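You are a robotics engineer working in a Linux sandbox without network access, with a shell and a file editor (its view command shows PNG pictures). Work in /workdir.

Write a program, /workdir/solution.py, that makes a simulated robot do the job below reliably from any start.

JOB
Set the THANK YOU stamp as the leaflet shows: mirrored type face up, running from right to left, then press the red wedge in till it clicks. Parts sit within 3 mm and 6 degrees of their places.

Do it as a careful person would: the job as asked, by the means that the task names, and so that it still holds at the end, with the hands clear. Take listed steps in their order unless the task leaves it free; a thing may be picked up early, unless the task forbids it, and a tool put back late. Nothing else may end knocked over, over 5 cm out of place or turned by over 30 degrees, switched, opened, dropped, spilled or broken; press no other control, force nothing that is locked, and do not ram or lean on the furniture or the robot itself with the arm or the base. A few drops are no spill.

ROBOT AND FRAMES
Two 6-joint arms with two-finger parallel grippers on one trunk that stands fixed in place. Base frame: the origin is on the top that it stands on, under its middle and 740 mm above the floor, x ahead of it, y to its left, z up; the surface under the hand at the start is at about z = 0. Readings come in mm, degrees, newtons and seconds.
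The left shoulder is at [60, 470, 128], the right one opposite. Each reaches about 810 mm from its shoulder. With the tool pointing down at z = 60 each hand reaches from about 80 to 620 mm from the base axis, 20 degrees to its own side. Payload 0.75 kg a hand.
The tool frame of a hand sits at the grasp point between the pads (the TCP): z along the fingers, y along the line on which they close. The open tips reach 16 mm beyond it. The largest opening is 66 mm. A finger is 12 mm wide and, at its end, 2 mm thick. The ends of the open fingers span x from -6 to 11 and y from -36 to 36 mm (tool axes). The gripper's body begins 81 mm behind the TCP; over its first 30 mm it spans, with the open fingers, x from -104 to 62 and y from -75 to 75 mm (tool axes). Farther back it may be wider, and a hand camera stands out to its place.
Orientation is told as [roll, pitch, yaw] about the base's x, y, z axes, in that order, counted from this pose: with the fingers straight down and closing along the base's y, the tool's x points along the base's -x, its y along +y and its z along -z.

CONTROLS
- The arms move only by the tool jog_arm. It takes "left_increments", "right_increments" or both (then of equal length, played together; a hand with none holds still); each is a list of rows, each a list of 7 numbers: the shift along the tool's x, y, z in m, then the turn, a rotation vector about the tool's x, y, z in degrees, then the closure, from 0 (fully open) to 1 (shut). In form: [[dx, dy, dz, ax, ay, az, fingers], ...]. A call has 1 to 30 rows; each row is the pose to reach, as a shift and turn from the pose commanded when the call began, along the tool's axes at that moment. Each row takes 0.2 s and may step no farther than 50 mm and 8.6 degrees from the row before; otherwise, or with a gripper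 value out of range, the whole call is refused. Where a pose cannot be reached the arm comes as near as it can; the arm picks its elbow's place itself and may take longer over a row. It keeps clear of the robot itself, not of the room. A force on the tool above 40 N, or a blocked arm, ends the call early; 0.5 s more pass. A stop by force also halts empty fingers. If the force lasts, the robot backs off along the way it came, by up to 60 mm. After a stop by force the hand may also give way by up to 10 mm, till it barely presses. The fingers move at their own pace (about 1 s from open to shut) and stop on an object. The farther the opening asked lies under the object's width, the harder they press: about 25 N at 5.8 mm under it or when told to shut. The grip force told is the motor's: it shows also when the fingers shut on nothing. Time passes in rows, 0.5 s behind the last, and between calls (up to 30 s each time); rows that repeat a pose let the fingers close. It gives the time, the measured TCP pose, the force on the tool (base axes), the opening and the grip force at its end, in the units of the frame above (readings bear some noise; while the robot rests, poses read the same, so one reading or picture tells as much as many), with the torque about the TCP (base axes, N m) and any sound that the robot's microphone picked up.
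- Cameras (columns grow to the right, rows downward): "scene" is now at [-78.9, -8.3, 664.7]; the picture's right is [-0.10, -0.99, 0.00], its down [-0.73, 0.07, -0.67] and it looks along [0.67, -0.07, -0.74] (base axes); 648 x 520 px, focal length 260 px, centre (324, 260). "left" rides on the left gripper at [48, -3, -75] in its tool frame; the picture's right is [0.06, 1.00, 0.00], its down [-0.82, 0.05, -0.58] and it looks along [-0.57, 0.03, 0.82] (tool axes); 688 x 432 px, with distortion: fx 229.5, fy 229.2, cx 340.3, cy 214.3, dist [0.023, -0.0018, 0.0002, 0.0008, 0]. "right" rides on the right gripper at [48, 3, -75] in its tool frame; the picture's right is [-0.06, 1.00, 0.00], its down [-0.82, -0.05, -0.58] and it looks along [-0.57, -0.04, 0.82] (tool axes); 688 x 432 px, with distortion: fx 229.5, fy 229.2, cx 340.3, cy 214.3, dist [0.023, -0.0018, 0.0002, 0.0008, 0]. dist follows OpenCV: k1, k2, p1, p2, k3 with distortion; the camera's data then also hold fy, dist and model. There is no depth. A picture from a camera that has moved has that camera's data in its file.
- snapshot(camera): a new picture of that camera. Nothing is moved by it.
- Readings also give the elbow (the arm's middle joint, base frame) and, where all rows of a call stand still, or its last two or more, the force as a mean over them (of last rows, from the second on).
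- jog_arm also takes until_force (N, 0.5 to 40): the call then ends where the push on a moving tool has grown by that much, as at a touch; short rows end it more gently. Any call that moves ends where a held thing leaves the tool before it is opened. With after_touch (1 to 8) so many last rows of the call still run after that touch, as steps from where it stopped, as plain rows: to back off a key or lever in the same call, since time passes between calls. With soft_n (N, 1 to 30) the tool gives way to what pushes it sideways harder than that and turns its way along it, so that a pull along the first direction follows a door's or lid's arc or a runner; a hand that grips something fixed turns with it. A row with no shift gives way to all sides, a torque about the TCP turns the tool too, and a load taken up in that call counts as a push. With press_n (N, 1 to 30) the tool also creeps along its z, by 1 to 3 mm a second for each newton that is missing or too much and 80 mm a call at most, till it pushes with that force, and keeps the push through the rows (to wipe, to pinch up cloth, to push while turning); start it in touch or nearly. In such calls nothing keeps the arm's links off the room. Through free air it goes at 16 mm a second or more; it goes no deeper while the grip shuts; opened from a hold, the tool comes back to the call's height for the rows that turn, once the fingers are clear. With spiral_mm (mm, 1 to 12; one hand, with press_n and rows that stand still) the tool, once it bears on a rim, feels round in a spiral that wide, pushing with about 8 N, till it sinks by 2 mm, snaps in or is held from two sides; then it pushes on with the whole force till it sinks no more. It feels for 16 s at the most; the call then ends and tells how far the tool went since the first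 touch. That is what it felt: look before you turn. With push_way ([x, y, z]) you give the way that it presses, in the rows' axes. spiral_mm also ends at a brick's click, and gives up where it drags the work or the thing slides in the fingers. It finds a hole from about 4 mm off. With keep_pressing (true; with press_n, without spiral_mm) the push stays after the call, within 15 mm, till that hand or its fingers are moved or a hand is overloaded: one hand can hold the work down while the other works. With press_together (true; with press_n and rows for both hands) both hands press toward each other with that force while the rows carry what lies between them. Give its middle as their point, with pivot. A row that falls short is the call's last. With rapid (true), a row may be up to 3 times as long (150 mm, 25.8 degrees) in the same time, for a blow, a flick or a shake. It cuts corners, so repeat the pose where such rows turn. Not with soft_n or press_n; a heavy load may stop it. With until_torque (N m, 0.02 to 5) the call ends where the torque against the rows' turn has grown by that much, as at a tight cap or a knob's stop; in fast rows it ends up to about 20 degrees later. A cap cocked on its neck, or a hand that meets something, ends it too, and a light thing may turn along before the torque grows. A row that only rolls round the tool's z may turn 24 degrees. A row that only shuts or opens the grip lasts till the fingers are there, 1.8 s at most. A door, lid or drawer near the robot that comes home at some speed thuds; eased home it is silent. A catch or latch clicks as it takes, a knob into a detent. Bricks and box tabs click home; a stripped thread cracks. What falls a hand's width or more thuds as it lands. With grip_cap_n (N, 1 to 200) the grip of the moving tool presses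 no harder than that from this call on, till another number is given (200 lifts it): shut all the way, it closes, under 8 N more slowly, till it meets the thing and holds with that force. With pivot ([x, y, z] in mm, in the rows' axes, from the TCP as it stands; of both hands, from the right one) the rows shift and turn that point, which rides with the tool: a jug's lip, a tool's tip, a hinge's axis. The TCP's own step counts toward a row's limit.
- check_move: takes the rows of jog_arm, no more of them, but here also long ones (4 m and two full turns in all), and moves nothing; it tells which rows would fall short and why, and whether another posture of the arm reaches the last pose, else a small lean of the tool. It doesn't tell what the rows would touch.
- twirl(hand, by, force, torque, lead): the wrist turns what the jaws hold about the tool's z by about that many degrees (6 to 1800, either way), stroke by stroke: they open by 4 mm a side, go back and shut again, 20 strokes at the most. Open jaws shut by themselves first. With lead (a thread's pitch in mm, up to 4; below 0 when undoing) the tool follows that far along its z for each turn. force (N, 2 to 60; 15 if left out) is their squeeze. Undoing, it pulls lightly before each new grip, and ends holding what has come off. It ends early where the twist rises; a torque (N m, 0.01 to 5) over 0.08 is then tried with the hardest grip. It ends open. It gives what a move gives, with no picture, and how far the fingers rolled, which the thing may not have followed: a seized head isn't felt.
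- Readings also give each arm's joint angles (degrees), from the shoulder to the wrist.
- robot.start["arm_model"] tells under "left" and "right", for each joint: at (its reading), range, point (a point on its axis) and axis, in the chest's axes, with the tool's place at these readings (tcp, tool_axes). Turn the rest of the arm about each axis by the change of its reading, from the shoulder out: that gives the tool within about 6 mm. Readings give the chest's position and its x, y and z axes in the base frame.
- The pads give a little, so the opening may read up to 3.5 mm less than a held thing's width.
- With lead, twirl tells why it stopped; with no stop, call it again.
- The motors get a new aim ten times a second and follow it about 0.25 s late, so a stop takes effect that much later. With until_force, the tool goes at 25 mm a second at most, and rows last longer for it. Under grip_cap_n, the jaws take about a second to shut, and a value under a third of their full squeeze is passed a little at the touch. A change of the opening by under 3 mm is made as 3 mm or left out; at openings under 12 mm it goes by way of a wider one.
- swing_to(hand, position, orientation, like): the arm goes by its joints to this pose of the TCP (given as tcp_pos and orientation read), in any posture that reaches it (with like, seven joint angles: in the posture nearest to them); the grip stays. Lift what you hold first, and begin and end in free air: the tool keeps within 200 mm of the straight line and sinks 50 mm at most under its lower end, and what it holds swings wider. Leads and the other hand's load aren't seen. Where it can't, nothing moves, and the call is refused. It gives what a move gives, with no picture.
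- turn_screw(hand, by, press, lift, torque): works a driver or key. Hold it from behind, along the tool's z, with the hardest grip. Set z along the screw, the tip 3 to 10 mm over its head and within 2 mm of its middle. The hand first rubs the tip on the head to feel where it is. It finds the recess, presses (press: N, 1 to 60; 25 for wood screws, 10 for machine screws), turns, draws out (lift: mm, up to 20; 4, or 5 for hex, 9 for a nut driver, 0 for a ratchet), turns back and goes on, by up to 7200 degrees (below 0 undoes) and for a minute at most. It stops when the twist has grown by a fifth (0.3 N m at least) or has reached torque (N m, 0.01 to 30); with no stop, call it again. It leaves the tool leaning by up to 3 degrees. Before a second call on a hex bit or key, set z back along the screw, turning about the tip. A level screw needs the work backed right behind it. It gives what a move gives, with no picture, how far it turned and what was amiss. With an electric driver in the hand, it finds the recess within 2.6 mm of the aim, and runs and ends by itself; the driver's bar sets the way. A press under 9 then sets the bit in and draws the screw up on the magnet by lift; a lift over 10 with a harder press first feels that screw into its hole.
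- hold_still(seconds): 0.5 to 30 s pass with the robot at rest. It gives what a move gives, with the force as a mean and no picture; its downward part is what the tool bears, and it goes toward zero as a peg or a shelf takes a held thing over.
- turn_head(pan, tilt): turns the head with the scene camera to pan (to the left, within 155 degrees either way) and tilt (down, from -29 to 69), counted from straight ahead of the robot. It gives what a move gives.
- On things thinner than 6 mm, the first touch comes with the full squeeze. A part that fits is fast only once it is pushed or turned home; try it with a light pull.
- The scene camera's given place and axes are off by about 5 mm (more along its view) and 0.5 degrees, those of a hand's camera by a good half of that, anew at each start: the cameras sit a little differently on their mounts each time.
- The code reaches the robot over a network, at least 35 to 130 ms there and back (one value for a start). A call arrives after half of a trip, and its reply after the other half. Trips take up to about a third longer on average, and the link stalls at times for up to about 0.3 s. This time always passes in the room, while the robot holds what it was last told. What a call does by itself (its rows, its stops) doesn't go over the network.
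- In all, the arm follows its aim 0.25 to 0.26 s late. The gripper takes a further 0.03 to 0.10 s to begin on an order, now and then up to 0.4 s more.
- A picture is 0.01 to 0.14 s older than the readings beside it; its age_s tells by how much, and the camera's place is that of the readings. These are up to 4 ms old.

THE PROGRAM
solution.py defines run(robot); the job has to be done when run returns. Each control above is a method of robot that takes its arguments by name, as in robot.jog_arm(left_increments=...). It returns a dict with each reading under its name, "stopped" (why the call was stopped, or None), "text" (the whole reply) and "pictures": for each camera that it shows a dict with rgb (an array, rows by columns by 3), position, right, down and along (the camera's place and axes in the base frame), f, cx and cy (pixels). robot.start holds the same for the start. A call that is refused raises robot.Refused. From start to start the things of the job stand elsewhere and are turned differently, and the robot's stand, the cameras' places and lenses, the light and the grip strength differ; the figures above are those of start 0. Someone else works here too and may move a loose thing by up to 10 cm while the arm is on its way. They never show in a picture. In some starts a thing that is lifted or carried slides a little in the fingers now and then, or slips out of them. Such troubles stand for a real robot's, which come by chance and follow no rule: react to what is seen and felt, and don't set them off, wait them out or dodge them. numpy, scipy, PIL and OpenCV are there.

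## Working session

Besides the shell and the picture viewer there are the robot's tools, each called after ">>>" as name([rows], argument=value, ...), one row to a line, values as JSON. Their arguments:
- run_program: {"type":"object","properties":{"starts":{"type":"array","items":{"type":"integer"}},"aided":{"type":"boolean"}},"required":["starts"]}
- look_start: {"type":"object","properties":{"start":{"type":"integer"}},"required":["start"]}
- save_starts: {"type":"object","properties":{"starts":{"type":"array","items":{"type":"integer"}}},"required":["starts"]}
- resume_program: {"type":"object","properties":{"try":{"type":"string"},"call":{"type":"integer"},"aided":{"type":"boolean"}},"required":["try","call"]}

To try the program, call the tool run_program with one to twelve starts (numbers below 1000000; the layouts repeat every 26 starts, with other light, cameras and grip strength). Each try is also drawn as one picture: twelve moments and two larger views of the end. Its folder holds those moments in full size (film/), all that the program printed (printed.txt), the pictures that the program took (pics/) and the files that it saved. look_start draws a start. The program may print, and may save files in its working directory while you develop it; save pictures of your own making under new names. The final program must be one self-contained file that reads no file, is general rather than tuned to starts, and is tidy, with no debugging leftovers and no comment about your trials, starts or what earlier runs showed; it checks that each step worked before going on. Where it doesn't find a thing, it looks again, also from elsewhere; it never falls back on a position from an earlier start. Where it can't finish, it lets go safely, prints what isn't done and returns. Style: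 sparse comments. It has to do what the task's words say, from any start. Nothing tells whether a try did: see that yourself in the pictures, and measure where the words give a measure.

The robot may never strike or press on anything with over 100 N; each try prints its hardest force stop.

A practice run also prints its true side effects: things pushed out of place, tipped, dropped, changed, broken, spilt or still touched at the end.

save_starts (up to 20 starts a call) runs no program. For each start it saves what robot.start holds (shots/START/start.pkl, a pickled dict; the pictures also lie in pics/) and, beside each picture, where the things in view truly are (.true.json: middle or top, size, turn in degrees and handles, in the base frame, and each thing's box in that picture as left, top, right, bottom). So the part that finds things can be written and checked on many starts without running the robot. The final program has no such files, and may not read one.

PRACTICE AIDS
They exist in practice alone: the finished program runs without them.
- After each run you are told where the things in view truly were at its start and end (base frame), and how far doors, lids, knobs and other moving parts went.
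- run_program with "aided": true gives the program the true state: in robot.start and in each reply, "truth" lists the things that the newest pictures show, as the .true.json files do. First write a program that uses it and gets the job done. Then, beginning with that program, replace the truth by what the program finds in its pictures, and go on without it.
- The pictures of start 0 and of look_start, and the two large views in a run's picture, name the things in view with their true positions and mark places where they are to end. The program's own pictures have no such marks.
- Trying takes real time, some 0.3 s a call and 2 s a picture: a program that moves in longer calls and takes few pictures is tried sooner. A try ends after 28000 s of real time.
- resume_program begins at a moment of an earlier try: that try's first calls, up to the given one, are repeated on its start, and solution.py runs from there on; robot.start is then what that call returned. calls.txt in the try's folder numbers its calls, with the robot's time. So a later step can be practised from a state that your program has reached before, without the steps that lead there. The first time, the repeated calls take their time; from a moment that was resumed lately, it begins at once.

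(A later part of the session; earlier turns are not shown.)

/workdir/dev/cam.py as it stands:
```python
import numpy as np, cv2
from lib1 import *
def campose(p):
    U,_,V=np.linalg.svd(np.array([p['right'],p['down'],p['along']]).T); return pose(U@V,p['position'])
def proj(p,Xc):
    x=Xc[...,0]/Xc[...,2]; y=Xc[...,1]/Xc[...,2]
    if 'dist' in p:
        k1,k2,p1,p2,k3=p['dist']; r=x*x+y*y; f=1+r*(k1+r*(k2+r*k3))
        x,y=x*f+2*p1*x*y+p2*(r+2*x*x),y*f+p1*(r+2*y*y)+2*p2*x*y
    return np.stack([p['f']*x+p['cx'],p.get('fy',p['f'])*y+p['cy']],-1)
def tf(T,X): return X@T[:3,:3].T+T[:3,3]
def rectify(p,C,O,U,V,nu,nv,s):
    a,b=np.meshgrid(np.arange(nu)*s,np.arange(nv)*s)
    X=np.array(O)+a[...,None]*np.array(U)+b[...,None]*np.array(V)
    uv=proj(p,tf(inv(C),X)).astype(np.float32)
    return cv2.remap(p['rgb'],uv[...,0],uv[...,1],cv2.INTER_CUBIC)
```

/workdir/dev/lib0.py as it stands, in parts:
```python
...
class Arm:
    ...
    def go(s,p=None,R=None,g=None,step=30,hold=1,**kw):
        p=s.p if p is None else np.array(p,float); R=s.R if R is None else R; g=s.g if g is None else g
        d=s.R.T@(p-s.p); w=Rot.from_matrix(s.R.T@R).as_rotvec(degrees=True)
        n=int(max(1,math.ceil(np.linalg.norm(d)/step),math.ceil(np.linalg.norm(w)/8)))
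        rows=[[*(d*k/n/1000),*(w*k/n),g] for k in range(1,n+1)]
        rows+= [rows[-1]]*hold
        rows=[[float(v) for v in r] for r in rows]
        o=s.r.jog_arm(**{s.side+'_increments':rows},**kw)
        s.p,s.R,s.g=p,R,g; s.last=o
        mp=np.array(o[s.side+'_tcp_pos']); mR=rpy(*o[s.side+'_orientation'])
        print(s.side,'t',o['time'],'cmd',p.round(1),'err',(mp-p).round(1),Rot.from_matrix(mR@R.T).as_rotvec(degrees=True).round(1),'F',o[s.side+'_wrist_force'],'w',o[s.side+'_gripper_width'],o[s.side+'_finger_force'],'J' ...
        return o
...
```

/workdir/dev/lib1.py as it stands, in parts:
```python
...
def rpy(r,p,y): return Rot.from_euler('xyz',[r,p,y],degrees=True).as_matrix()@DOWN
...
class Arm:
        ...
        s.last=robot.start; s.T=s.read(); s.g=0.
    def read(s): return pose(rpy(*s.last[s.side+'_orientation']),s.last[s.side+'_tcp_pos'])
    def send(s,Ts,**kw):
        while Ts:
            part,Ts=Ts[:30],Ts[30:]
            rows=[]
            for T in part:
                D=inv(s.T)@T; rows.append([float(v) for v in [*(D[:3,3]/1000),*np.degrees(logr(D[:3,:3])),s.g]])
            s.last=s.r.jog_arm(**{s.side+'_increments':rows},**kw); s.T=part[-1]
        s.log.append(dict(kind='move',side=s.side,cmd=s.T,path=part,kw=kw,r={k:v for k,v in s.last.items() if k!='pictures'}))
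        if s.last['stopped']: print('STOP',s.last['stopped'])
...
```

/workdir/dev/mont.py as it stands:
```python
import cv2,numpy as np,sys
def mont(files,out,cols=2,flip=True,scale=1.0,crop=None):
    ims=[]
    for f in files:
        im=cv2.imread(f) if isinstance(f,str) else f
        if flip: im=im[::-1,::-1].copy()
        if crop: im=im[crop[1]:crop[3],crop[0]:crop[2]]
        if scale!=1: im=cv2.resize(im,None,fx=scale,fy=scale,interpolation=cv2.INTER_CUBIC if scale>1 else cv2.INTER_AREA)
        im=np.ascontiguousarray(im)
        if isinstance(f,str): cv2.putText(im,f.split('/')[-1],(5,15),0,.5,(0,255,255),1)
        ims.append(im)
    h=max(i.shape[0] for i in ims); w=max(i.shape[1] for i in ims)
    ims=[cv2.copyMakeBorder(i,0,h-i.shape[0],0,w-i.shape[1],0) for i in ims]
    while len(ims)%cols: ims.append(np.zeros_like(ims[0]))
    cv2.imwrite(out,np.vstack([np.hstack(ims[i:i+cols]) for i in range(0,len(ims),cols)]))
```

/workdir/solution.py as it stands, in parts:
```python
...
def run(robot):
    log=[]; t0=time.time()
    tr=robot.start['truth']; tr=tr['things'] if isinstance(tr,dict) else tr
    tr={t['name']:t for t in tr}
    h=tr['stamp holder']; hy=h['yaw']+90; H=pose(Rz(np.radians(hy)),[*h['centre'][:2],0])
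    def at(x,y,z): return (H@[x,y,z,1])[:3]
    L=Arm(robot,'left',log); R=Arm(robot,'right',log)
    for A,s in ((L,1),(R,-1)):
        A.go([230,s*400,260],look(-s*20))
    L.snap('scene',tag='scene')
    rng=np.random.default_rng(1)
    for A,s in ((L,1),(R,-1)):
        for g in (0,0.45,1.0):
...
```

View /workdir/dev/a.png

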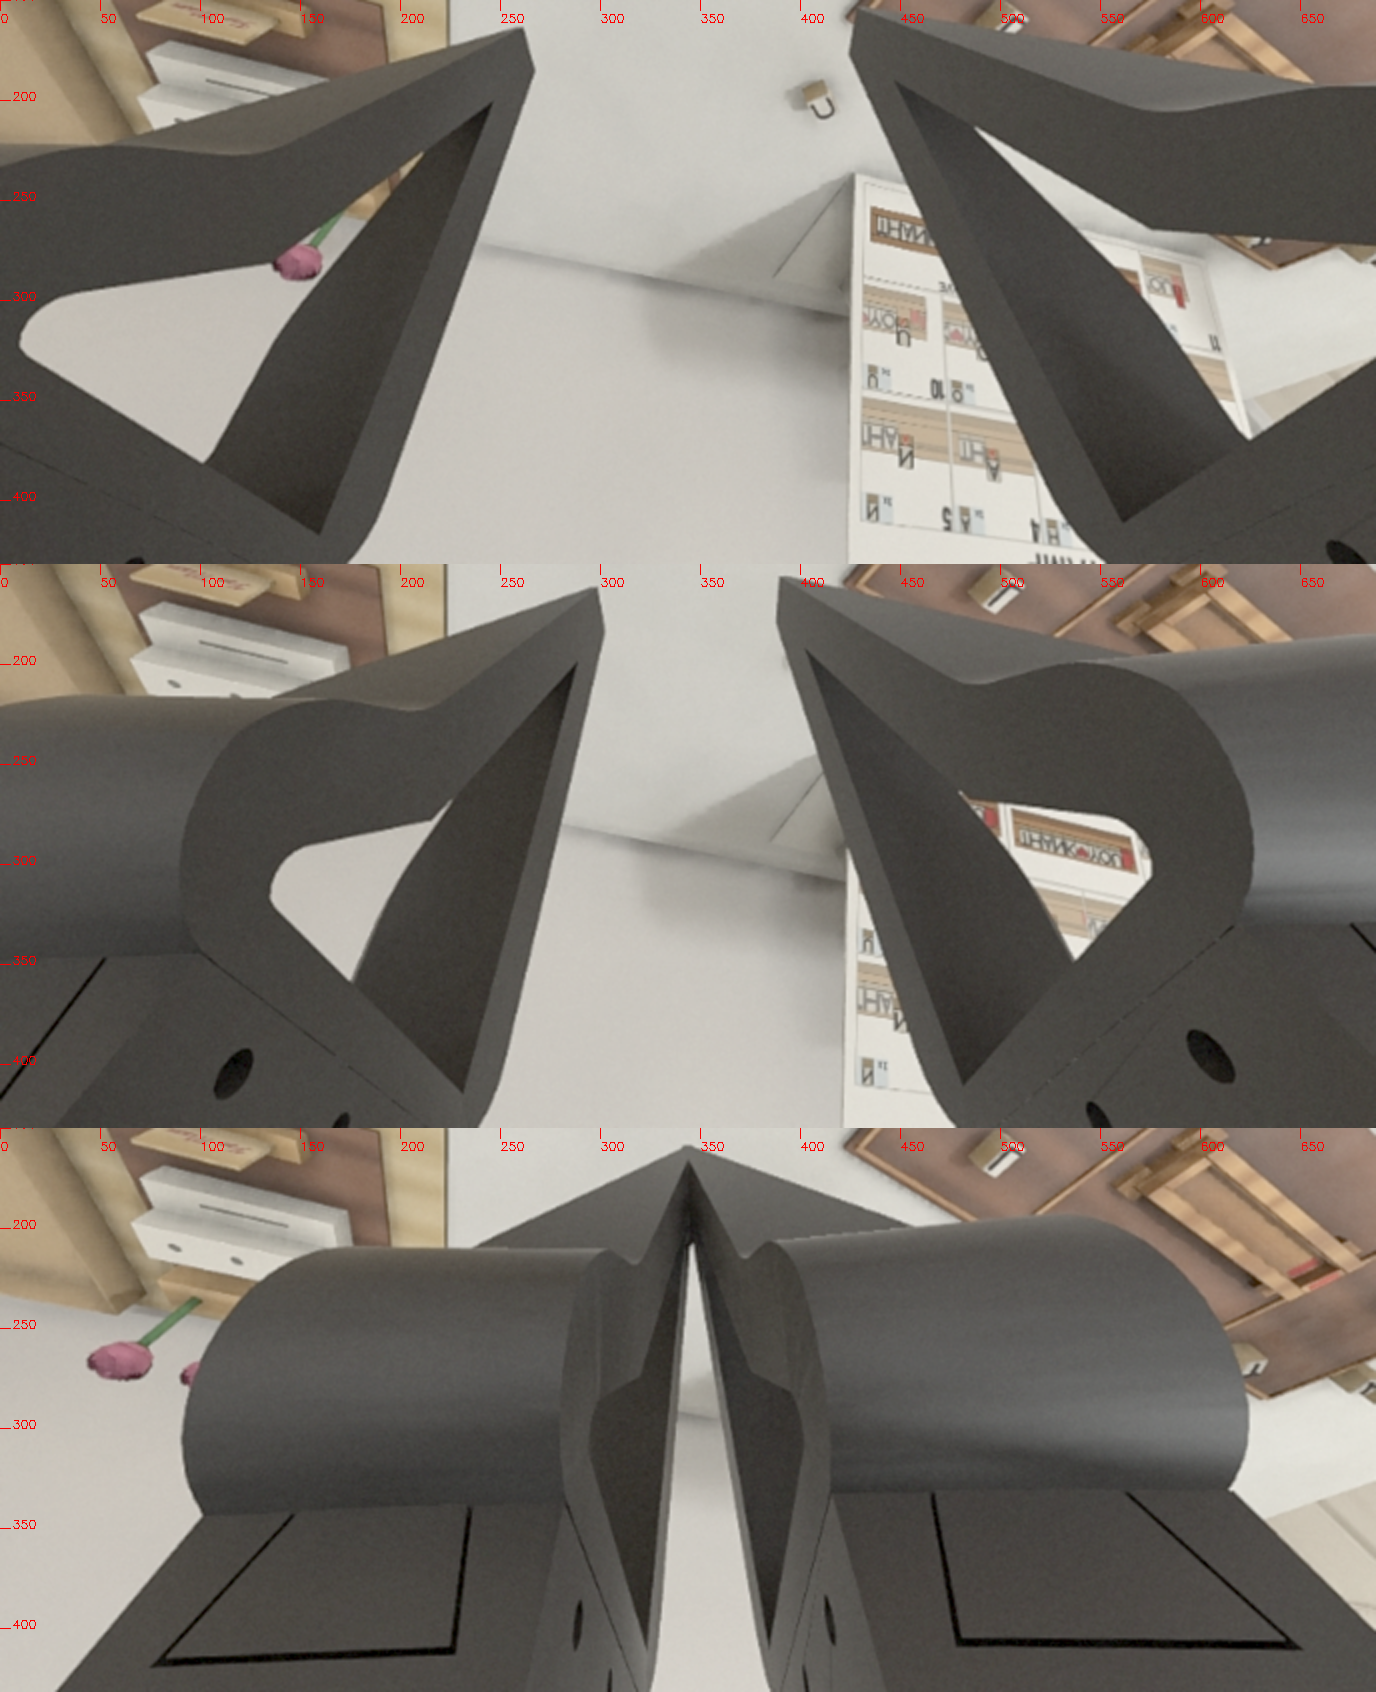

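```bash
cd /workdir; python3 -c "
import sys,glob; sys.path.insert(0,'dev')
from mont import *
from cam import *
ims=[]
for s,side,ks in ((20,'right',(0,2,4)),(1,'right',(1,4,6)),(1,'left',(1,5,6))):
  d=pickle.load(open(f'runs/006_start{s}/log.pkl','rb'))
  P=[e for e in d['log'] if e['kind']=='pic' and e['side']==side and e['tag']=='holder']
  for k in ks:
    im=P[k]['pic']['rgb'][::-1,::-1,::-1][232:432,240:460]
    ims.append(cv2.resize((255*(im/255.)**.7).astype(np.uint8),None,fx=2.7,fy=2.7,interpolation=cv2.INTER_CUBIC))
mont(ims,'dev/a.png',cols=3,flip=False)
"
```

```text
(no output)
```

View /workdir/dev/a.png

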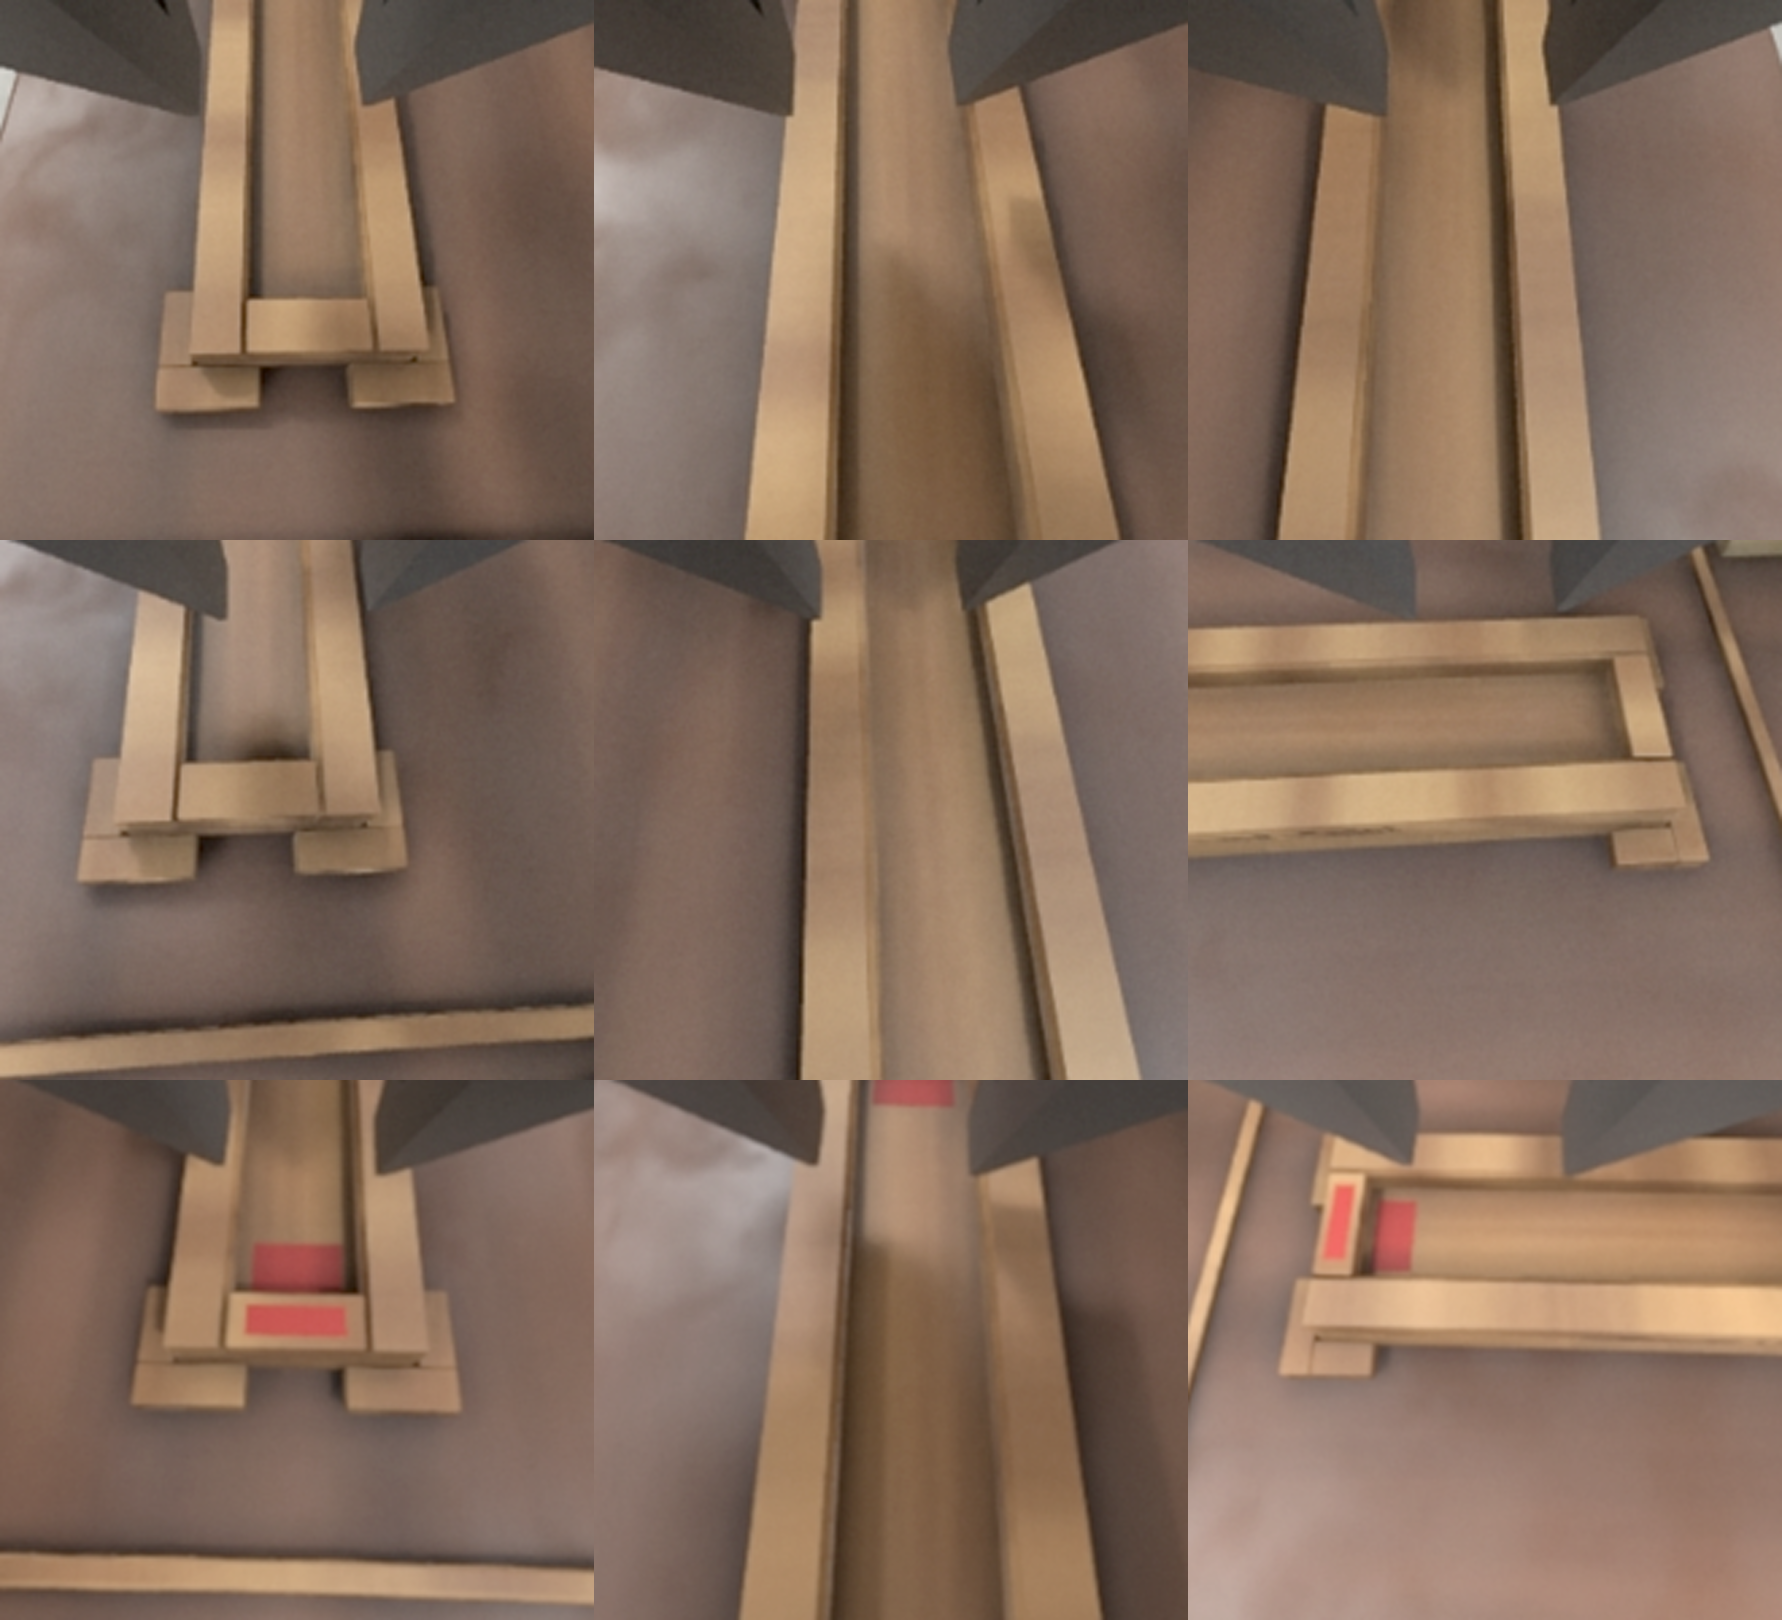

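```bash
cd /workdir; mkdir -p src; cat > src/a_geom.py <<'E'
import math

import cv2
import numpy as np
from scipy.spatial.transform import Rotation

EX, EY, EZ = np.eye(3)
DOWN = np.diag([-1.0, 1.0, -1.0])
rad = np.radians
norm = np.linalg.norm


# Geometry (mm, radians)

def rot(v):
    return cv2.Rodrigues(np.asarray(v, float))[0]


def rotvec(R):
    return Rotation.from_matrix(R[:3, :3]).as_rotvec()


def pose(R=np.eye(3), p=(0, 0, 0)):
    T = np.eye(4)
    T[:3, :3], T[:3, 3] = R, p
    return T


def inv(T):
    return pose(T[:3, :3].T, -T[:3, :3].T @ T[:3, 3])


def apply(T, X):
    return np.asarray(X, float) @ T[:3, :3].T + T[:3, 3]


def shifted(T, d):
    return pose(T[:3, :3], T[:3, 3] + d)


def screw(twist):
    v, w = twist[:3], twist[3:]
    return pose(rot(w), v + np.cross(w, v) / 2 + np.cross(w, np.cross(w, v)) / 6)


def twists_in(T, B):
    """Twists (columns of B, about the origin of T's parent frame) in the frame T."""
    R = T[:3, :3].T
    return np.vstack([R @ (B[:3] + np.cross(B[3:].T, T[:3, 3]).T), R @ B[3:]])


def spread(shift, degrees):
    return np.diag(np.r_[np.ones(3) * shift, np.ones(3) * rad(degrees)])


def gap(A, B):
    return np.r_[A[:3, 3] - B[:3, 3], rotvec(A[:3, :3] @ B[:3, :3].T)]


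def box(x, y, z):
    return np.array([sorted(x), sorted(y), sorted(z)], float).T


def hidden(P, eye, boxes):
    """Which of the points P a box (pose, corners) hides from the eye."""
    out = np.zeros(len(P), bool)
    for T, (lo, hi) in boxes:
        back = inv(T)
        p = apply(back, P)
        d = apply(back, eye) - p + 1e-9
        a, b = (lo + 0.3 - p) / d, (hi - 0.3 - p) / d
        near, far = np.minimum(a, b).max(1), np.maximum(a, b).min(1)
        out |= (near < far) & (far > 0) & (near < 1)
    return out

E
cat > src/b_view.py <<'E'

# Pictures and the fitting of edge models to them

class View:
    def __init__(self, pic):
        self.img = pic["rgb"].astype(np.float32)
        self.focal = np.array([pic["f"], pic.get("fy", pic["f"])])
        self.centre = np.array([pic["cx"], pic["cy"]], float)
        self.dist = np.array(pic.get("dist", np.zeros(5)), float)
        u, _, vt = np.linalg.svd(np.array([pic["right"], pic["down"], pic["along"]]).T)
        self.told = pose(u @ vt, pic["position"])
        self.cam = self.told
        self.clear = np.ones(self.img.shape[:2], np.uint8)

    def project(self, X):
        depth = np.maximum(X[..., 2], 1.0)
        x, y = np.clip(X[..., 0] / depth, -2.5, 2.5), np.clip(X[..., 1] / depth, -2.5, 2.5)
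        k1, k2, p1, p2, k3 = self.dist
        r = x * x + y * y
        f = 1 + np.minimum(r, 4) * (k1 + np.minimum(r, 4) * (k2 + np.minimum(r, 4) * k3))
        xy = [x * f + 2 * p1 * x * y + p2 * (r + 2 * x * x), y * f + 2 * p2 * x * y + p1 * (r + 2 * y * y)]
        return np.stack(xy, -1) * self.focal + self.centre

    def pixels(self, X):
        return self.project(apply(inv(self.cam), X))

    def on_level(self, uv, z):
        K = np.array([[self.focal[0], 0, self.centre[0]], [0, self.focal[1], self.centre[1]], [0, 0, 1]])
        xy = cv2.undistortPoints(np.array(uv, float).reshape(-1, 1, 2), K, self.dist)[:, 0]
        d = np.c_[xy, np.ones(len(xy))] @ self.cam[:3, :3].T
        return self.cam[:3, 3] + d * (z - self.cam[2, 3]) / np.minimum(d[:, 2:], -1e-3)

    def at(self, uv, img=None, mode=cv2.INTER_LINEAR):
        grid = uv.reshape(uv.shape[0], -1, 2).astype(np.float32)
        img = self.img if img is None else img
        return cv2.remap(img, grid, None, mode).reshape(uv.shape[:-1] + img.shape[2:])

    def sees(self, uv):
        return self.at(uv, self.clear, cv2.INTER_NEAREST) > 0


def edge(a, b, inward, tint, step, weight=1.0):
    """Samples of an edge: point, direction, way into its face, colour step into the face, weight."""
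    a, b = np.array(a, float), np.array(b, float)
    n = max(1, round(norm(b - a) / step))
    rest = np.r_[(b - a) / norm(b - a), inward, np.array(tint) / norm(tint), weight]
    return np.c_[a + np.outer((np.arange(n) + 0.5) / n, b - a), np.tile(rest, (n, 1))]


def outline(corners, tint, step, weight=1.0):
    c = np.array(corners, float)
    out = []
    for a, b in zip(c, np.roll(c, -1, 0)):
        inward = c.mean(0) - a
        inward -= (b - a) * (inward @ (b - a)) / ((b - a) @ (b - a))
        out.append(edge(a, b, inward / norm(inward), tint, step, weight))
    return np.vstack(out)


def rectangle(x, y, z):
    return [(x[0], y[0], z), (x[1], y[0], z), (x[1], y[1], z), (x[0], y[1], z)]


class Profiles:
    """The colour steps across a model's edges, and how the edges move with a twist of the model."""
    STEP = 0.5

    def __init__(self, view, E, T, reach):
        X = apply(T, E[:, :3])
        uv = view.project(X)
        along = view.project(X + 0.1 * E[:, 3:6] @ T[:3, :3].T) - uv
        inward = view.project(X + 0.1 * E[:, 6:9] @ T[:3, :3].T) - uv
        along /= norm(along, axis=1, keepdims=True) + 1e-9
        n = along[:, ::-1] * [1, -1]
        n *= np.where((n * inward).sum(1) < 0, -1, 1)[:, None]
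        keep = (X[:, 2] > 15) & view.sees(uv) if len(E) else np.zeros(0, bool)
        self.count = int(keep.sum())
        if self.count < 6:
            return
        E, X, uv, along, n = E[keep], X[keep], uv[keep], along[keep], n[keep]
        self.edges, self.uv, self.normal, self.weight = E, uv, n, E[:, 12]
        k = int(reach / self.STEP)
        self.offsets = np.arange(-k, k + 1) * self.STEP
        line = uv[:, None] + n[:, None] * (np.arange(-k - 2, k + 3) * self.STEP)[:, None]
        colour = sum(view.at(line + along[:, None] * d) for d in (-1, 0, 1)) / 3
        seen = view.sees(line)
        self.seen = seen[:, 4:] & seen[:, :-4]
        step = colour[:, 4:] - colour[:, :-4]
        level = 12 + 0.5 * (colour[:, 4:] + colour[:, :-4]).mean(2).max(1, keepdims=True) ** 0.5
        signed = (step * E[:, None, 9:12]).sum(2)
        self.raw = np.where(E[:, 9:12].any(1)[:, None], signed, norm(step, axis=2)) * self.seen
        self.strength = np.maximum(self.raw, 0) ** 2 / (self.raw ** 2 + level ** 2)
        g = n * view.focal / X[:, 2:]
        g = np.c_[g, -(g * X[:, :2]).sum(1) / X[:, 2]] @ T[:3, :3]
        self.jacobian = np.c_[g, np.cross(E[:, :3], g)]

    def score(self, shifts, blur):
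        soft = cv2.dilate(self.strength, np.ones((1, 2 * int(blur) + 1), np.uint8))
        soft = cv2.GaussianBlur(soft, (0, 1), blur / self.STEP) if blur else soft
        soft = np.pad(soft * self.weight[:, None], ((0, 0), (1, 1)))
        i = np.clip(np.rint((shifts - self.offsets[0]) / self.STEP).astype(int) + 1, 0, soft.shape[1] - 1)
        return soft[np.arange(self.count), i].sum(-1)

    def peaks(self, shifts, window):
        inner = self.raw[:, 1:-1]
        top = (inner >= self.raw[:, :-2]) & (inner >= self.raw[:, 2:]) & self.seen[:, :-2] & self.seen[:, 2:]
        near = np.exp(-0.5 * ((self.offsets[1:-1] - shifts[:, None]) / window) ** 2)
        value = top * np.sqrt(np.maximum(inner, 0)) * self.strength[:, 1:-1] * near
        row, i = np.arange(self.count), value.argmax(1) + 1
        a, b, c = self.raw[row, i - 1], self.raw[row, i], self.raw[row, i + 1]
        where = self.offsets[i] + self.STEP * np.clip(0.5 * (a - c) / np.minimum(a - 2 * b + c, -1e-6), -1, 1)
        return where, self.strength[row, i] * (value.max(1) > 0)

    def settle(self, B, z0, dz, windows):
        J = self.jacobian @ B
        for window in windows:
            where, strength = self.peaks(J @ dz, window)
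            for _ in range(2):
                w = self.weight * strength / (1 + ((where - J @ dz) / (0.6 * window)) ** 2) ** 2 / max(window, 1) ** 2
                info = J.T @ (J * w[:, None])
                dz = np.linalg.solve(info + np.eye(len(dz)), J.T @ (w * where) - z0)
        support = strength / (1 + ((where - J @ dz) / 0.9) ** 2) ** 2
        return dz, info, support


class Fit:
    """Pose of a model in the camera's frame: the guess moved by the twists B @ z, z being unit normal."""

    def __init__(self, view, edges_of, guess, B, search=0):
        self.T, self.z, self.info = guess, np.zeros(B.shape[1]), np.zeros((B.shape[1],) * 2)
        self.quality = self.mass = 0.0
        rounds = [(search, None)] * (search > 0) + [(6, (3, 2, 1.5)), (3.5, (1.3, 1, 1))]
        for reach, windows in rounds:
            p = Profiles(view, edges_of(self.T), self.T, reach)
            if p.count < 6:
                self.quality = self.mass = 0.0
                return
            if windows is None:
                self.z = self.search(p, B)
            else:
                dz, self.info, self.support = p.settle(B, self.z, 0 * self.z, windows)
                self.z = self.z + dz
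                self.mass = float(self.support @ p.weight)
                self.quality = self.mass / p.weight.sum()
                self.profiles = p
            self.T = guess @ screw(B @ self.z)

    @staticmethod
    def search(p, B):
        rng = np.random.default_rng(0)
        J = p.jacobian @ B
        Z = rng.normal(0, 1.1, (2500, B.shape[1]))
        for blur, scale in ((3.0, 0.2), (2.0, 0.0)):
            best = Z[np.argsort(0.5 * (Z ** 2).sum(1) - p.score(Z @ J.T, blur))[:40]]
            Z = np.repeat(best, 40, 0) + rng.normal(0, scale, (1600, B.shape[1]))
        ends = np.array([p.settle(B, 0 * z, z, (4, 2.5, 1.5))[0] for z in [0 * best[0], *best[:24:3]]])
        return ends[np.argmax(p.score(ends @ J.T, 0.6) - 0.5 * (ends ** 2).sum(1))]

E
cat > dev/data.py <<'E'
import pickle,glob,sys
sys.path.insert(0,'/workdir/dev')
def load(*names):
    g={}
    exec('\n'.join(open(f'/workdir/src/{n}.py').read() for n in names),g)
    return g
def runs(pat='006_start*'):
    for f in sorted(glob.glob(f'/workdir/runs/{pat}/log.pkl')):
        yield f.split('/')[-2],pickle.load(open(f,'rb'))
E
cat > dev/fingers.py <<'E'
from data import *
globals().update(load('a_geom','b_view'))
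from scipy.optimize import least_squares
np.set_printoptions(precision=2,suppress=True,linewidth=170)
def nominal(side):
    s=1 if side=='left' else -1
    al=np.array([-0.5738,0.0345*s,0.8183]); al/=norm(al); r=np.array([0.0598*s,0.998,0]); r-=al*(al@r); r/=norm(r)
    return pose(np.array([r,np.cross(al,r),al]).T,[47.6,-2.9*s,-75.2])
# xa, xb, ytip, xc,yc (z=-38), thick, xd,yd (z=-20), cyl x (z=-36)
def model(p,w,tag=False):
    xa,xb,yt,xc,yc,th,xd,yd,xe=p; out=[]; dark=(-1,-1,-1)
    for s in (-1,1):
        h=w/2
        A=np.array([xa,s*(h+yt),16]); B=np.array([xb,s*(h+yt),16]); C=np.array([xc,s*(h+yc),-30]); A2=np.array([xa,s*(h+th),16]); D=np.array([xd,s*(h+yd),-15])
        out+=[edge(A+(B-A)*.15,A+(B-A)*.85,(0,s,-.3),dark,1e9)]*0
        for a,b,inw,n in ((A+(B-A)*.15,A+(B-A)*.85,(0,s,-.3),6),(B+(C-B)*.03,C,(.3,s,0),30),(A2+(D-A2)*.05,D,(-1,0,-.3),20),((xe,s*(h+14),-33),(xe,s*(h+22),-33),(-1,0,-1),10)):
            out.append(edge(a,b,inw,dark,norm(np.subtract(a,b))/n))
    return np.vstack(out)
items=[]
for s in range(26):
    st=pickle.load(open(f'/workdir/shots/{s}/start.pkl','rb'))
    for side in ('left','right'): items.append(((s,side),View(st['pictures'][side]),st[side+'_gripper_width']))
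for n,d in runs():
    s=int(n.split('start')[1])
    for e in d['log']:
        if e['kind']=='pic' and e['tag']=='fingers' and e['r'][e['side']+'_gripper_width']<60: items.append(((s,e['side']),View(e['pic']),e['r'][e['side']+'_gripper_width']))
if __name__=='__main__':
  p=np.array([7,-2.5,0,-19,3,1,16,14,27.])
  keys=sorted(set(k for k,_,_ in items))
  Z={k:np.zeros(6) for k in keys}
  def mount(k,z): return inv(nominal(k[1])@screw(spread([3,3,4],0.3)@z))
  import sys
  if len(sys.argv)>1: p=np.array(eval(sys.argv[1]))
  ims=[]
  for k,v,w in [items[i] for i in (41,8,54,55)]:
    T=mount(k,Z[k]); B=twists_in(inv(nominal(k[1])),spread([3,3,4],0.3))
    f=Fit(v,lambda T:model(p,w),T,B,40)
    print(k,f.z,f.quality)
    im=(255*(v.img[:,:,::-1]/255)**.6).astype(np.uint8).copy()
    for uv in v.project(apply(f.T,model(p,w)[:,:3])): cv2.circle(im,tuple(np.rint(uv).astype(int)),1,(0,0,255))
    ims.append(im)
  from mont import mont
  mont(ims,'a.png',flip=False)
E
cd dev; python3 fingers.py
```

```text
(20, 'right') [ 0.5  -0.95 -1.89 -0.3   0.11 -0.36] 0.25506683533163144
(4, 'left') [-0.3  -0.25  0.29 -0.5  -0.23  0.18] 0.3255300425489846
(1, 'right') [-0.3   0.7   0.27 -0.11 -0.01  0.05] 0.24273591027981384
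(1, 'right') [-0.3   0.72  0.11  0.01 -0.04 -0.01] 0.27082499262173276
```

View /workdir/dev/a.png

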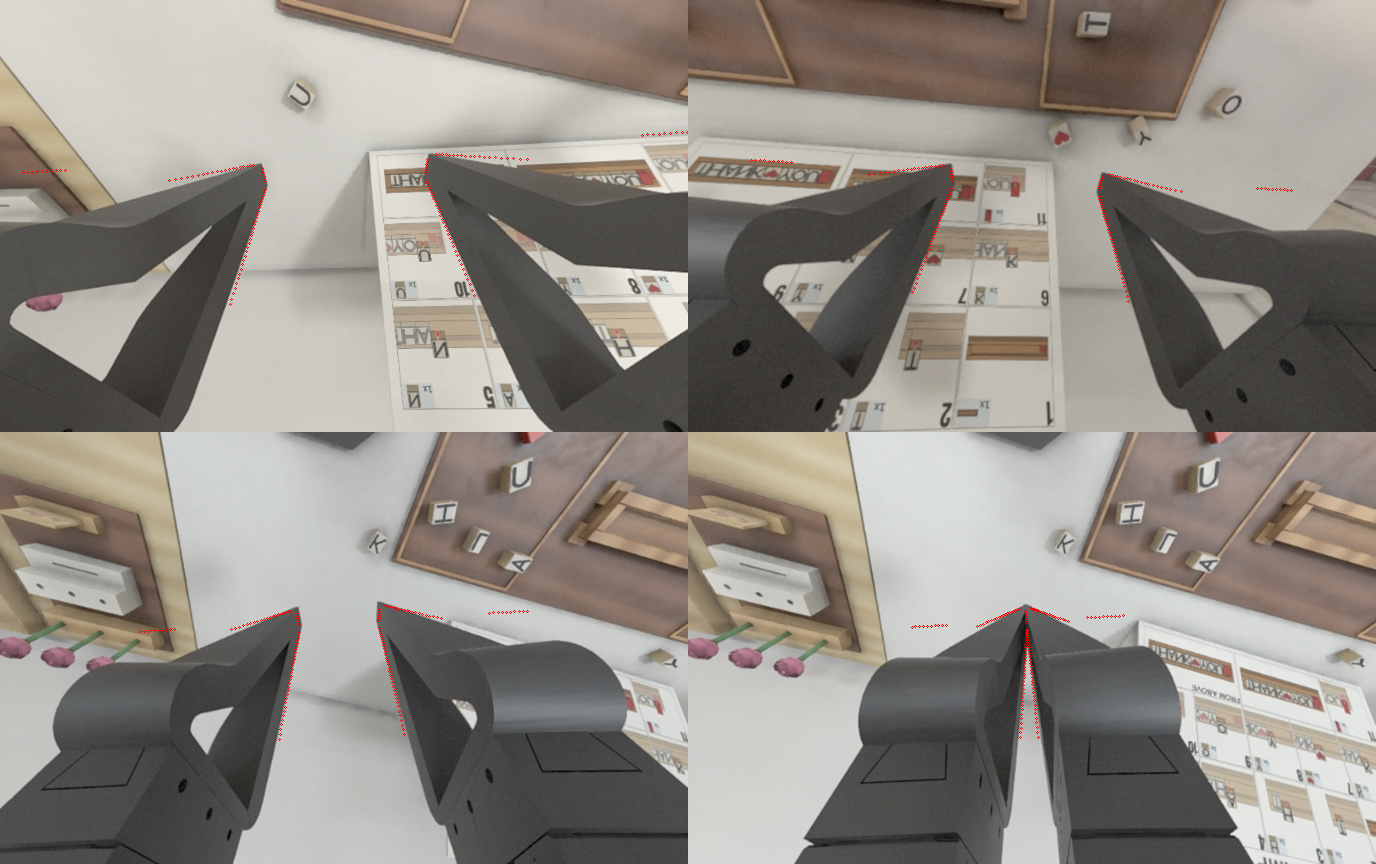

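```bash
cd /workdir/dev; python3 - <<'E'
import re
s=open('fingers.py').read()
s=s.replace("C=np.array([xc,s*(h+yc),-30])","C=np.array([xc,s*(h+yc),-42])").replace("((xe,s*(h+14),-33),(xe,s*(h+22),-33),(-1,0,-1),10)","((xe,s*(h+17),ze),(xe,s*(h+23),ze),(-1,0,-1),10)").replace("xd,yd,xe=p","xd,yd,xe,ze=p")
s=s[:s.index("if __name__")]+'''
if __name__=='__main__':
  p=np.array([7.5,-2,0,-21.8,5.1,1,14,16,26.,-46])
  keys=sorted(set(k for k,_,_ in items))
  Z={k:np.zeros(6) for k in keys}; S=spread([3,3,4],0.3)
  def mount(k,z): return inv(nominal(k[1])@screw(S@z))
  for it in range(7):
    obs=[]
    for k,v,w in items:
        T=mount(k,Z[k]); B=twists_in(inv(nominal(k[1])),S)
        if it<2 and w>60: 
            f=Fit(v,lambda T:model(p,w),mount(k,np.zeros(6)),B,40); Z[k]=-f.z; T=mount(k,Z[k])
        E=model(p,w); pr=Profiles(v,E,T,10 if it<4 else 4)
        keep=[int(np.argmin(np.abs(E[:,:3]-e[:3]).sum(1))) for e in pr.edges]
        wh,st=pr.peaks(np.zeros(pr.count),6 if it<4 else 1.5)
        obs.append((k,v,w,np.array(keep),pr.uv+pr.normal*wh[:,None],pr.normal,st))
    def res(x,grp=None):
        pp=x[:10]; zz=dict(zip(keys,x[10:].reshape(-1,6))); r=[x[10:]*0.7]; cache={}
        for k,v,w,keep,uv,n,st in obs:
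            w=round(w,1)
            if w not in cache: cache[w]=model(pp,w)[:,:3]
            r.append(((v.project(apply(mount(k,zz[k]),cache[w][keep]))-uv)*n).sum(1)*st)
        return np.concatenate(r)
    x0=np.r_[p,np.concatenate([Z[k] for k in keys])]
    import scipy.sparse as sp
    M=sp.lil_matrix((len(res(x0)),len(x0))); n0=len(x0)-10
    for i in range(n0): M[i,10+i]=1
    o=n0
    for k,v,w,keep,*_ in obs:
        M[o:o+len(keep),:10]=1; j=10+6*keys.index(k); M[o:o+len(keep),j:j+6]=1; o+=len(keep)
    r=least_squares(res,x0,loss='soft_l1',f_scale=1.0,jac_sparsity=M,max_nfev=15)
    p=r.x[:10]; Z=dict(zip(keys,r.x[10:].reshape(-1,6))); print(p,np.median(np.abs(r.fun[n0:])))
  for side in ('left','right'):
    A=np.array([S@Z[k] for k in keys if k[1]==side]); A[:,3:]=np.degrees(A[:,3:]); print(side,A.mean(0),A.std(0),np.abs(A).max(0))
  ims=[]
  for k,v,w in [items[i] for i in (41,8,54,55)]:
    im=(255*(v.img[:,:,::-1]/255)**.6).astype(np.uint8).copy()
    for uv in v.project(apply(mount(k,Z[k]),model(p,w)[:,:3])): cv2.circle(im,tuple(np.rint(uv).astype(int)),1,(0,0,255))
    ims.append(im)
  from mont import mont
  mont(ims,'a.png',flip=False); pickle.dump(Z,open('mounts.pkl','wb'))
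'''
open('fingers.py','w').write(s)
E
time python3 fingers.py
```

```text
[  8.43  -1.58  -0.63 -21.77   4.74   0.01  14.72  13.19  25.74 -43.98] 0.1727007846137227
[  8.42  -1.28  -0.89 -22.39   4.94   0.55  14.66  13.92  25.61 -43.18] 0.16458647352738795
[  8.43  -1.25  -0.9  -22.4    4.95   0.56  14.68  13.92  25.39 -42.86] 0.16174916205141268
[  8.45  -1.24  -0.89 -22.37   4.94   0.56  14.7   13.89  25.06 -42.43] 0.1633527881715126
[  8.44  -1.41  -0.74 -22.     4.83   0.4   14.64  13.8   25.36 -43.27] 0.14832176153628096
[  8.44  -1.4   -0.73 -21.99   4.83   0.4   14.65  13.79  25.37 -43.23] 0.14318818248194612
[  8.45  -1.4   -0.73 -21.98   4.83   0.4   14.65  13.79  25.35 -43.21] 0.1416653433589128
left [ 0.19 -0.35  1.12 -0.01  0.15  0.02] [1.45 1.32 3.29 0.12 0.19 0.2 ] [ 3.    2.93 10.63  0.23  0.48  0.52]
right [ 0.13 -0.36  1.33  0.   -0.14  0.06] [2.21 1.98 3.45 0.17 0.16 0.15] [4.71 4.02 8.49 0.43 0.44 0.34]
real	0m23.614s
user	0m25.789s
sys	0m0.339s
```

View /workdir/dev/a.png

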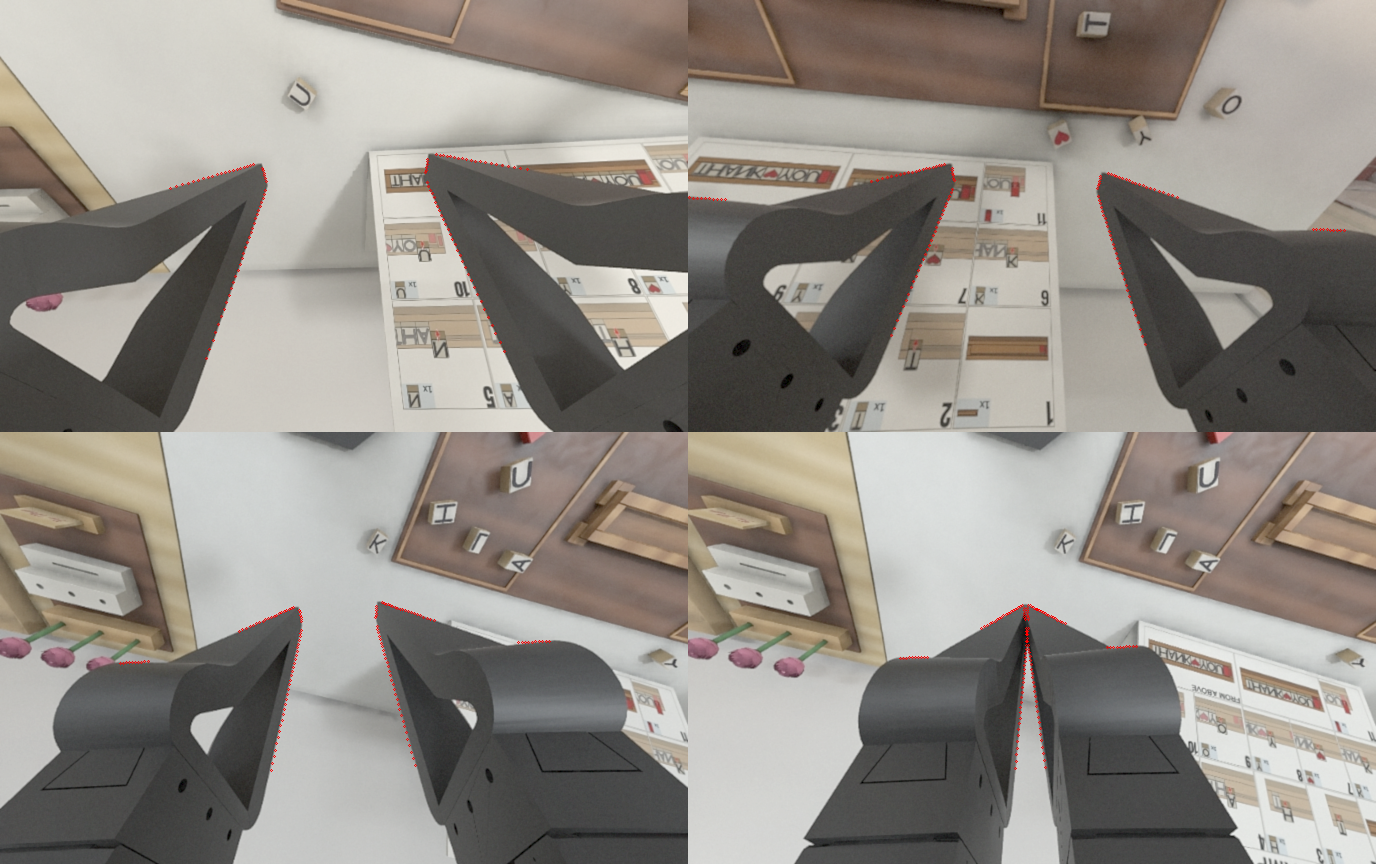

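```bash
cd /workdir; cat > src/c_finger.py <<'E'

# The gripper as its own camera sees it (tool frame)

TIP = np.array([3.5, 0.0, 16.0])
DARK, LIGHT, WOOD, RED = (-1, -1, -1), (1, 1, 1), (0.75, 0.65, -0.05), (0.3, -0.7, -0.55)


def finger_edges(opening):
    out = []
    for s in (-1, 1):
        h = opening / 2
        for a, b, inward, step in (((7, h - 0.73, 16), (0.1, h - 0.73, 16), (0, 1, -0.3), 1.2),
                                   ((-2, h - 0.56, 14.3), (-22, h + 4.83, -42), (0.3, 1, 0), 2),
                                   ((8.76, h + 1.07, 14.5), (14.65, h + 13.8, -15), (-1, 0, -0.3), 1.6),
                                   ((25.35, h + 17, -43.2), (25.35, h + 23, -43.2), (-1, 0, -1), 0.8)):
            a, b, inward = np.array([a, b, inward]) * [1, s, 1]
            out.append(edge(a, b, inward, DARK, step))
    return np.vstack(out)


def mask_fingers(view, mount, opening):
    blade = [(8.5, -0.7, 16), (-1.4, -0.7, 16), (8.5, 0.5, 16), (-26, 5.5, -53), (-20, 6, -66), (17, 6, -50),
             (18, 21.5, -32), (12, 24, -50)]
    slide = [(x, y, z) for x, z in ((25.4, -43), (25, -53), (19, -66), (-5, -66), (-5, -45)) for y in (4.5, 25.5)]
    cover = np.zeros_like(view.clear)
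    for s in (-1, 1):
        for part in (blade, slide):
            uv = view.project(apply(inv(mount), (np.array(part) + [0, opening / 2, 0]) * [1, s, 1]))
            cv2.fillConvexPoly(cover, cv2.convexHull(np.rint(uv).astype(np.int32)), 1)
    view.clear = 1 - cv2.dilate(cover, np.ones((4, 4), np.uint8))

E
cat > dev/boardfit.py <<'E'
from data import *
globals().update(load('a_geom','b_view','c_finger'))
from lib1 import Kin,rpy
from scipy.optimize import least_squares
from fingers import nominal
np.set_printoptions(precision=2,suppress=True,linewidth=170)
Zm=pickle.load(open('mounts.pkl','rb'))
names='bx by bz rx ry ri rw hw hl hin hend endz mk0 mk1 mkw fl0 flw flz'.split()
P0=np.array([94.5,299.5,7.5, 92,297,126,4, 23,101,14,91,30, 93,99,9, 79,10,16.])
def model(p,step=8):
    bx,by,bz,rx,ry,ri,rw,hw,hl,hin,hend,endz,mk0,mk1,mkw,fl0,flw,flz=p
    def ol(x,y,z,tint,n,w=1,flip=False):
        c=np.array(rectangle(x,y,z),float); out=[]
        for a,b,k in zip(c,np.roll(c,-1,0),n):
            if not k: continue
            inw=np.cross(EZ,b-a); inw/=norm(inw); inw*=np.sign(inw@(c.mean(0)-a))*(-1 if flip else 1)
            out.append(edge(a+(b-a)*.04,b-(b-a)*.04,inw,tint,norm(b-a)*.92/k,w))
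        return out
    E=ol((15-bx,15+bx),(-by,by),bz,DARK,(20,60,20,60),0.5)
    for s in (-1,1):
        E+=ol((15-rx,15+rx),(s*ri,s*ry),16,WOOD,(20,)*4)
        E+=ol((15-rx+rw,15+rx-rw),(s*(ri+rw),s*(ry-rw)),16,WOOD,(20,)*4,flip=True)
        E+=ol((s*hin,s*hw),(-hl,hl),30,WOOD,(2,50,2,0))
        E+=ol((s*hin,s*hw),(-hend,hend),30,WOOD,(0,0,0,30),0.5)
        E+=ol((-12,12),(s*hend,s*hl),endz,WOOD,(6,0,6,0))
    E+=ol((-mkw,mkw),(mk0,mk1),endz,RED,(5,2,5,2))
    E+=ol((-flw,flw),(fl0,89),flz,RED,(6,3,0,3))
    return np.vstack(E)
I=np.eye(4)
BOXES=[(I,box((-23,-13),(-101,101),(8,29.5))),(I,box((23,13),(-101,101),(8,29.5))),(I,box((-13,13),(91,101),(8,29))),(I,box((-13,13),(-91,-101),(8,29)))]
for s in (-1,1):
    for x,y in (((-77,-73),(126,297)),((103,107),(126,297)),((-77,107),(126,130)),((-77,107),(293,297))): BOXES.append((I,box(x,np.array(y)*s,(8,15.8))))
def visible(E,T):
    eye=inv(T)[:3,3]
    ok=~hidden(E[:,:3],eye,BOXES)
    outer=(E[:,2]<9)&(((eye-E[:,:3])*E[:,6:9]).sum(1)<0)
    return ok&~outer
def items():
  for n,d in runs():
    s=int(n.split('start')[1]); h=d['truth']['stamp holder']; H=pose(rot(EZ*rad(h['yaw']+90)),[*h['centre'][:2],0])
    for e in d['log']:
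        if e['kind']=='pic' and e['side']!='scene' and e['tag']!='fingers':
            side=e['side']; v=View(e['pic']); r=e['r']; M=nominal(side)@screw(spread([3,3,4],0.3)@Zm[s,side])
            mask_fingers(v,M,r[side+'_gripper_width']); tool=pose(rpy(*r[side+'_orientation']),r[side+'_tcp_pos'])
            yield dict(s=s,side=side,v=v,M=M,tool=tool,H=H,tag=e['tag'],e=e,truth=d['truth'])
def draw(v,T,E):
    im=(255*(v.img[:,:,::-1]/255)**.7).astype(np.uint8).copy(); X=apply(T,E[:,:3]); uv=v.project(X)
    for u in uv[(X[:,2]>10)&v.sees(uv)]: cv2.circle(im,tuple(np.rint(u).astype(int)),1,(0,255,0))
    return im
if __name__=='__main__':
    import time
    its=list(items()); E=model(P0); ims=[]; t=time.time()
    for it in its:
        T0=inv(it['tool']@it['M'])@it['H']
        B=twists_in(inv(it['tool'])@it['H'],spread(5,2.2))
        f=Fit(it['v'],lambda T:E[visible(E,T)],T0,B,40); it['f']=f
    print(time.time()-t,len(its)); print(np.array([it['f'].quality for it in its])); 
    pickle.dump([it['f'].T for it in its],open('boardT.pkl','wb'))
    from mont import mont
    mont([draw(it['v'],it['f'].T,E[visible(E,it['f'].T)]) for it in its[1::12]],'a.png',cols=3,scale=.85)
E
cd dev; python3 boardfit.py
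```

```text
4.129024267196655 135
[0.87 0.64 0.47 0.77 0.56 0.73 0.67 0.39 0.4  0.41 0.37 0.51 0.51 0.5  0.49 0.54 0.57 0.73 0.69 0.53 0.55 0.5  0.44 0.36 0.63 0.36 0.44 0.41 0.55 0.54 0.55 0.55 0.5
 0.47 0.81 0.41 0.5  0.49 0.79 0.67 0.65 0.81 0.35 0.43 0.42 0.58 0.58 0.49 0.48 0.48 0.51 0.79 0.63 0.47 0.35 0.62 0.54 0.59 0.63 0.27 0.4  0.37 0.39 0.48 0.5  0.51
 0.44 0.52 0.81 0.68 0.51 0.5  0.53 0.69 0.64 0.55 0.41 0.4  0.44 0.56 0.55 0.5  0.51 0.53 0.54 0.45 0.69 0.48 0.4  0.81 0.6  0.52 0.47 0.3  0.39 0.42 0.52 0.53 0.44
 0.45 0.55 0.77 0.39 0.41 0.32 0.36 0.56 0.44 0.72 0.39 0.4  0.42 0.52 0.53 0.46 0.42 0.4  0.46 0.75 0.71 0.49 0.39 0.43 0.69 0.5  0.53 0.36 0.43 0.39 0.5  0.52 0.51
 0.51 0.47 0.58]
```

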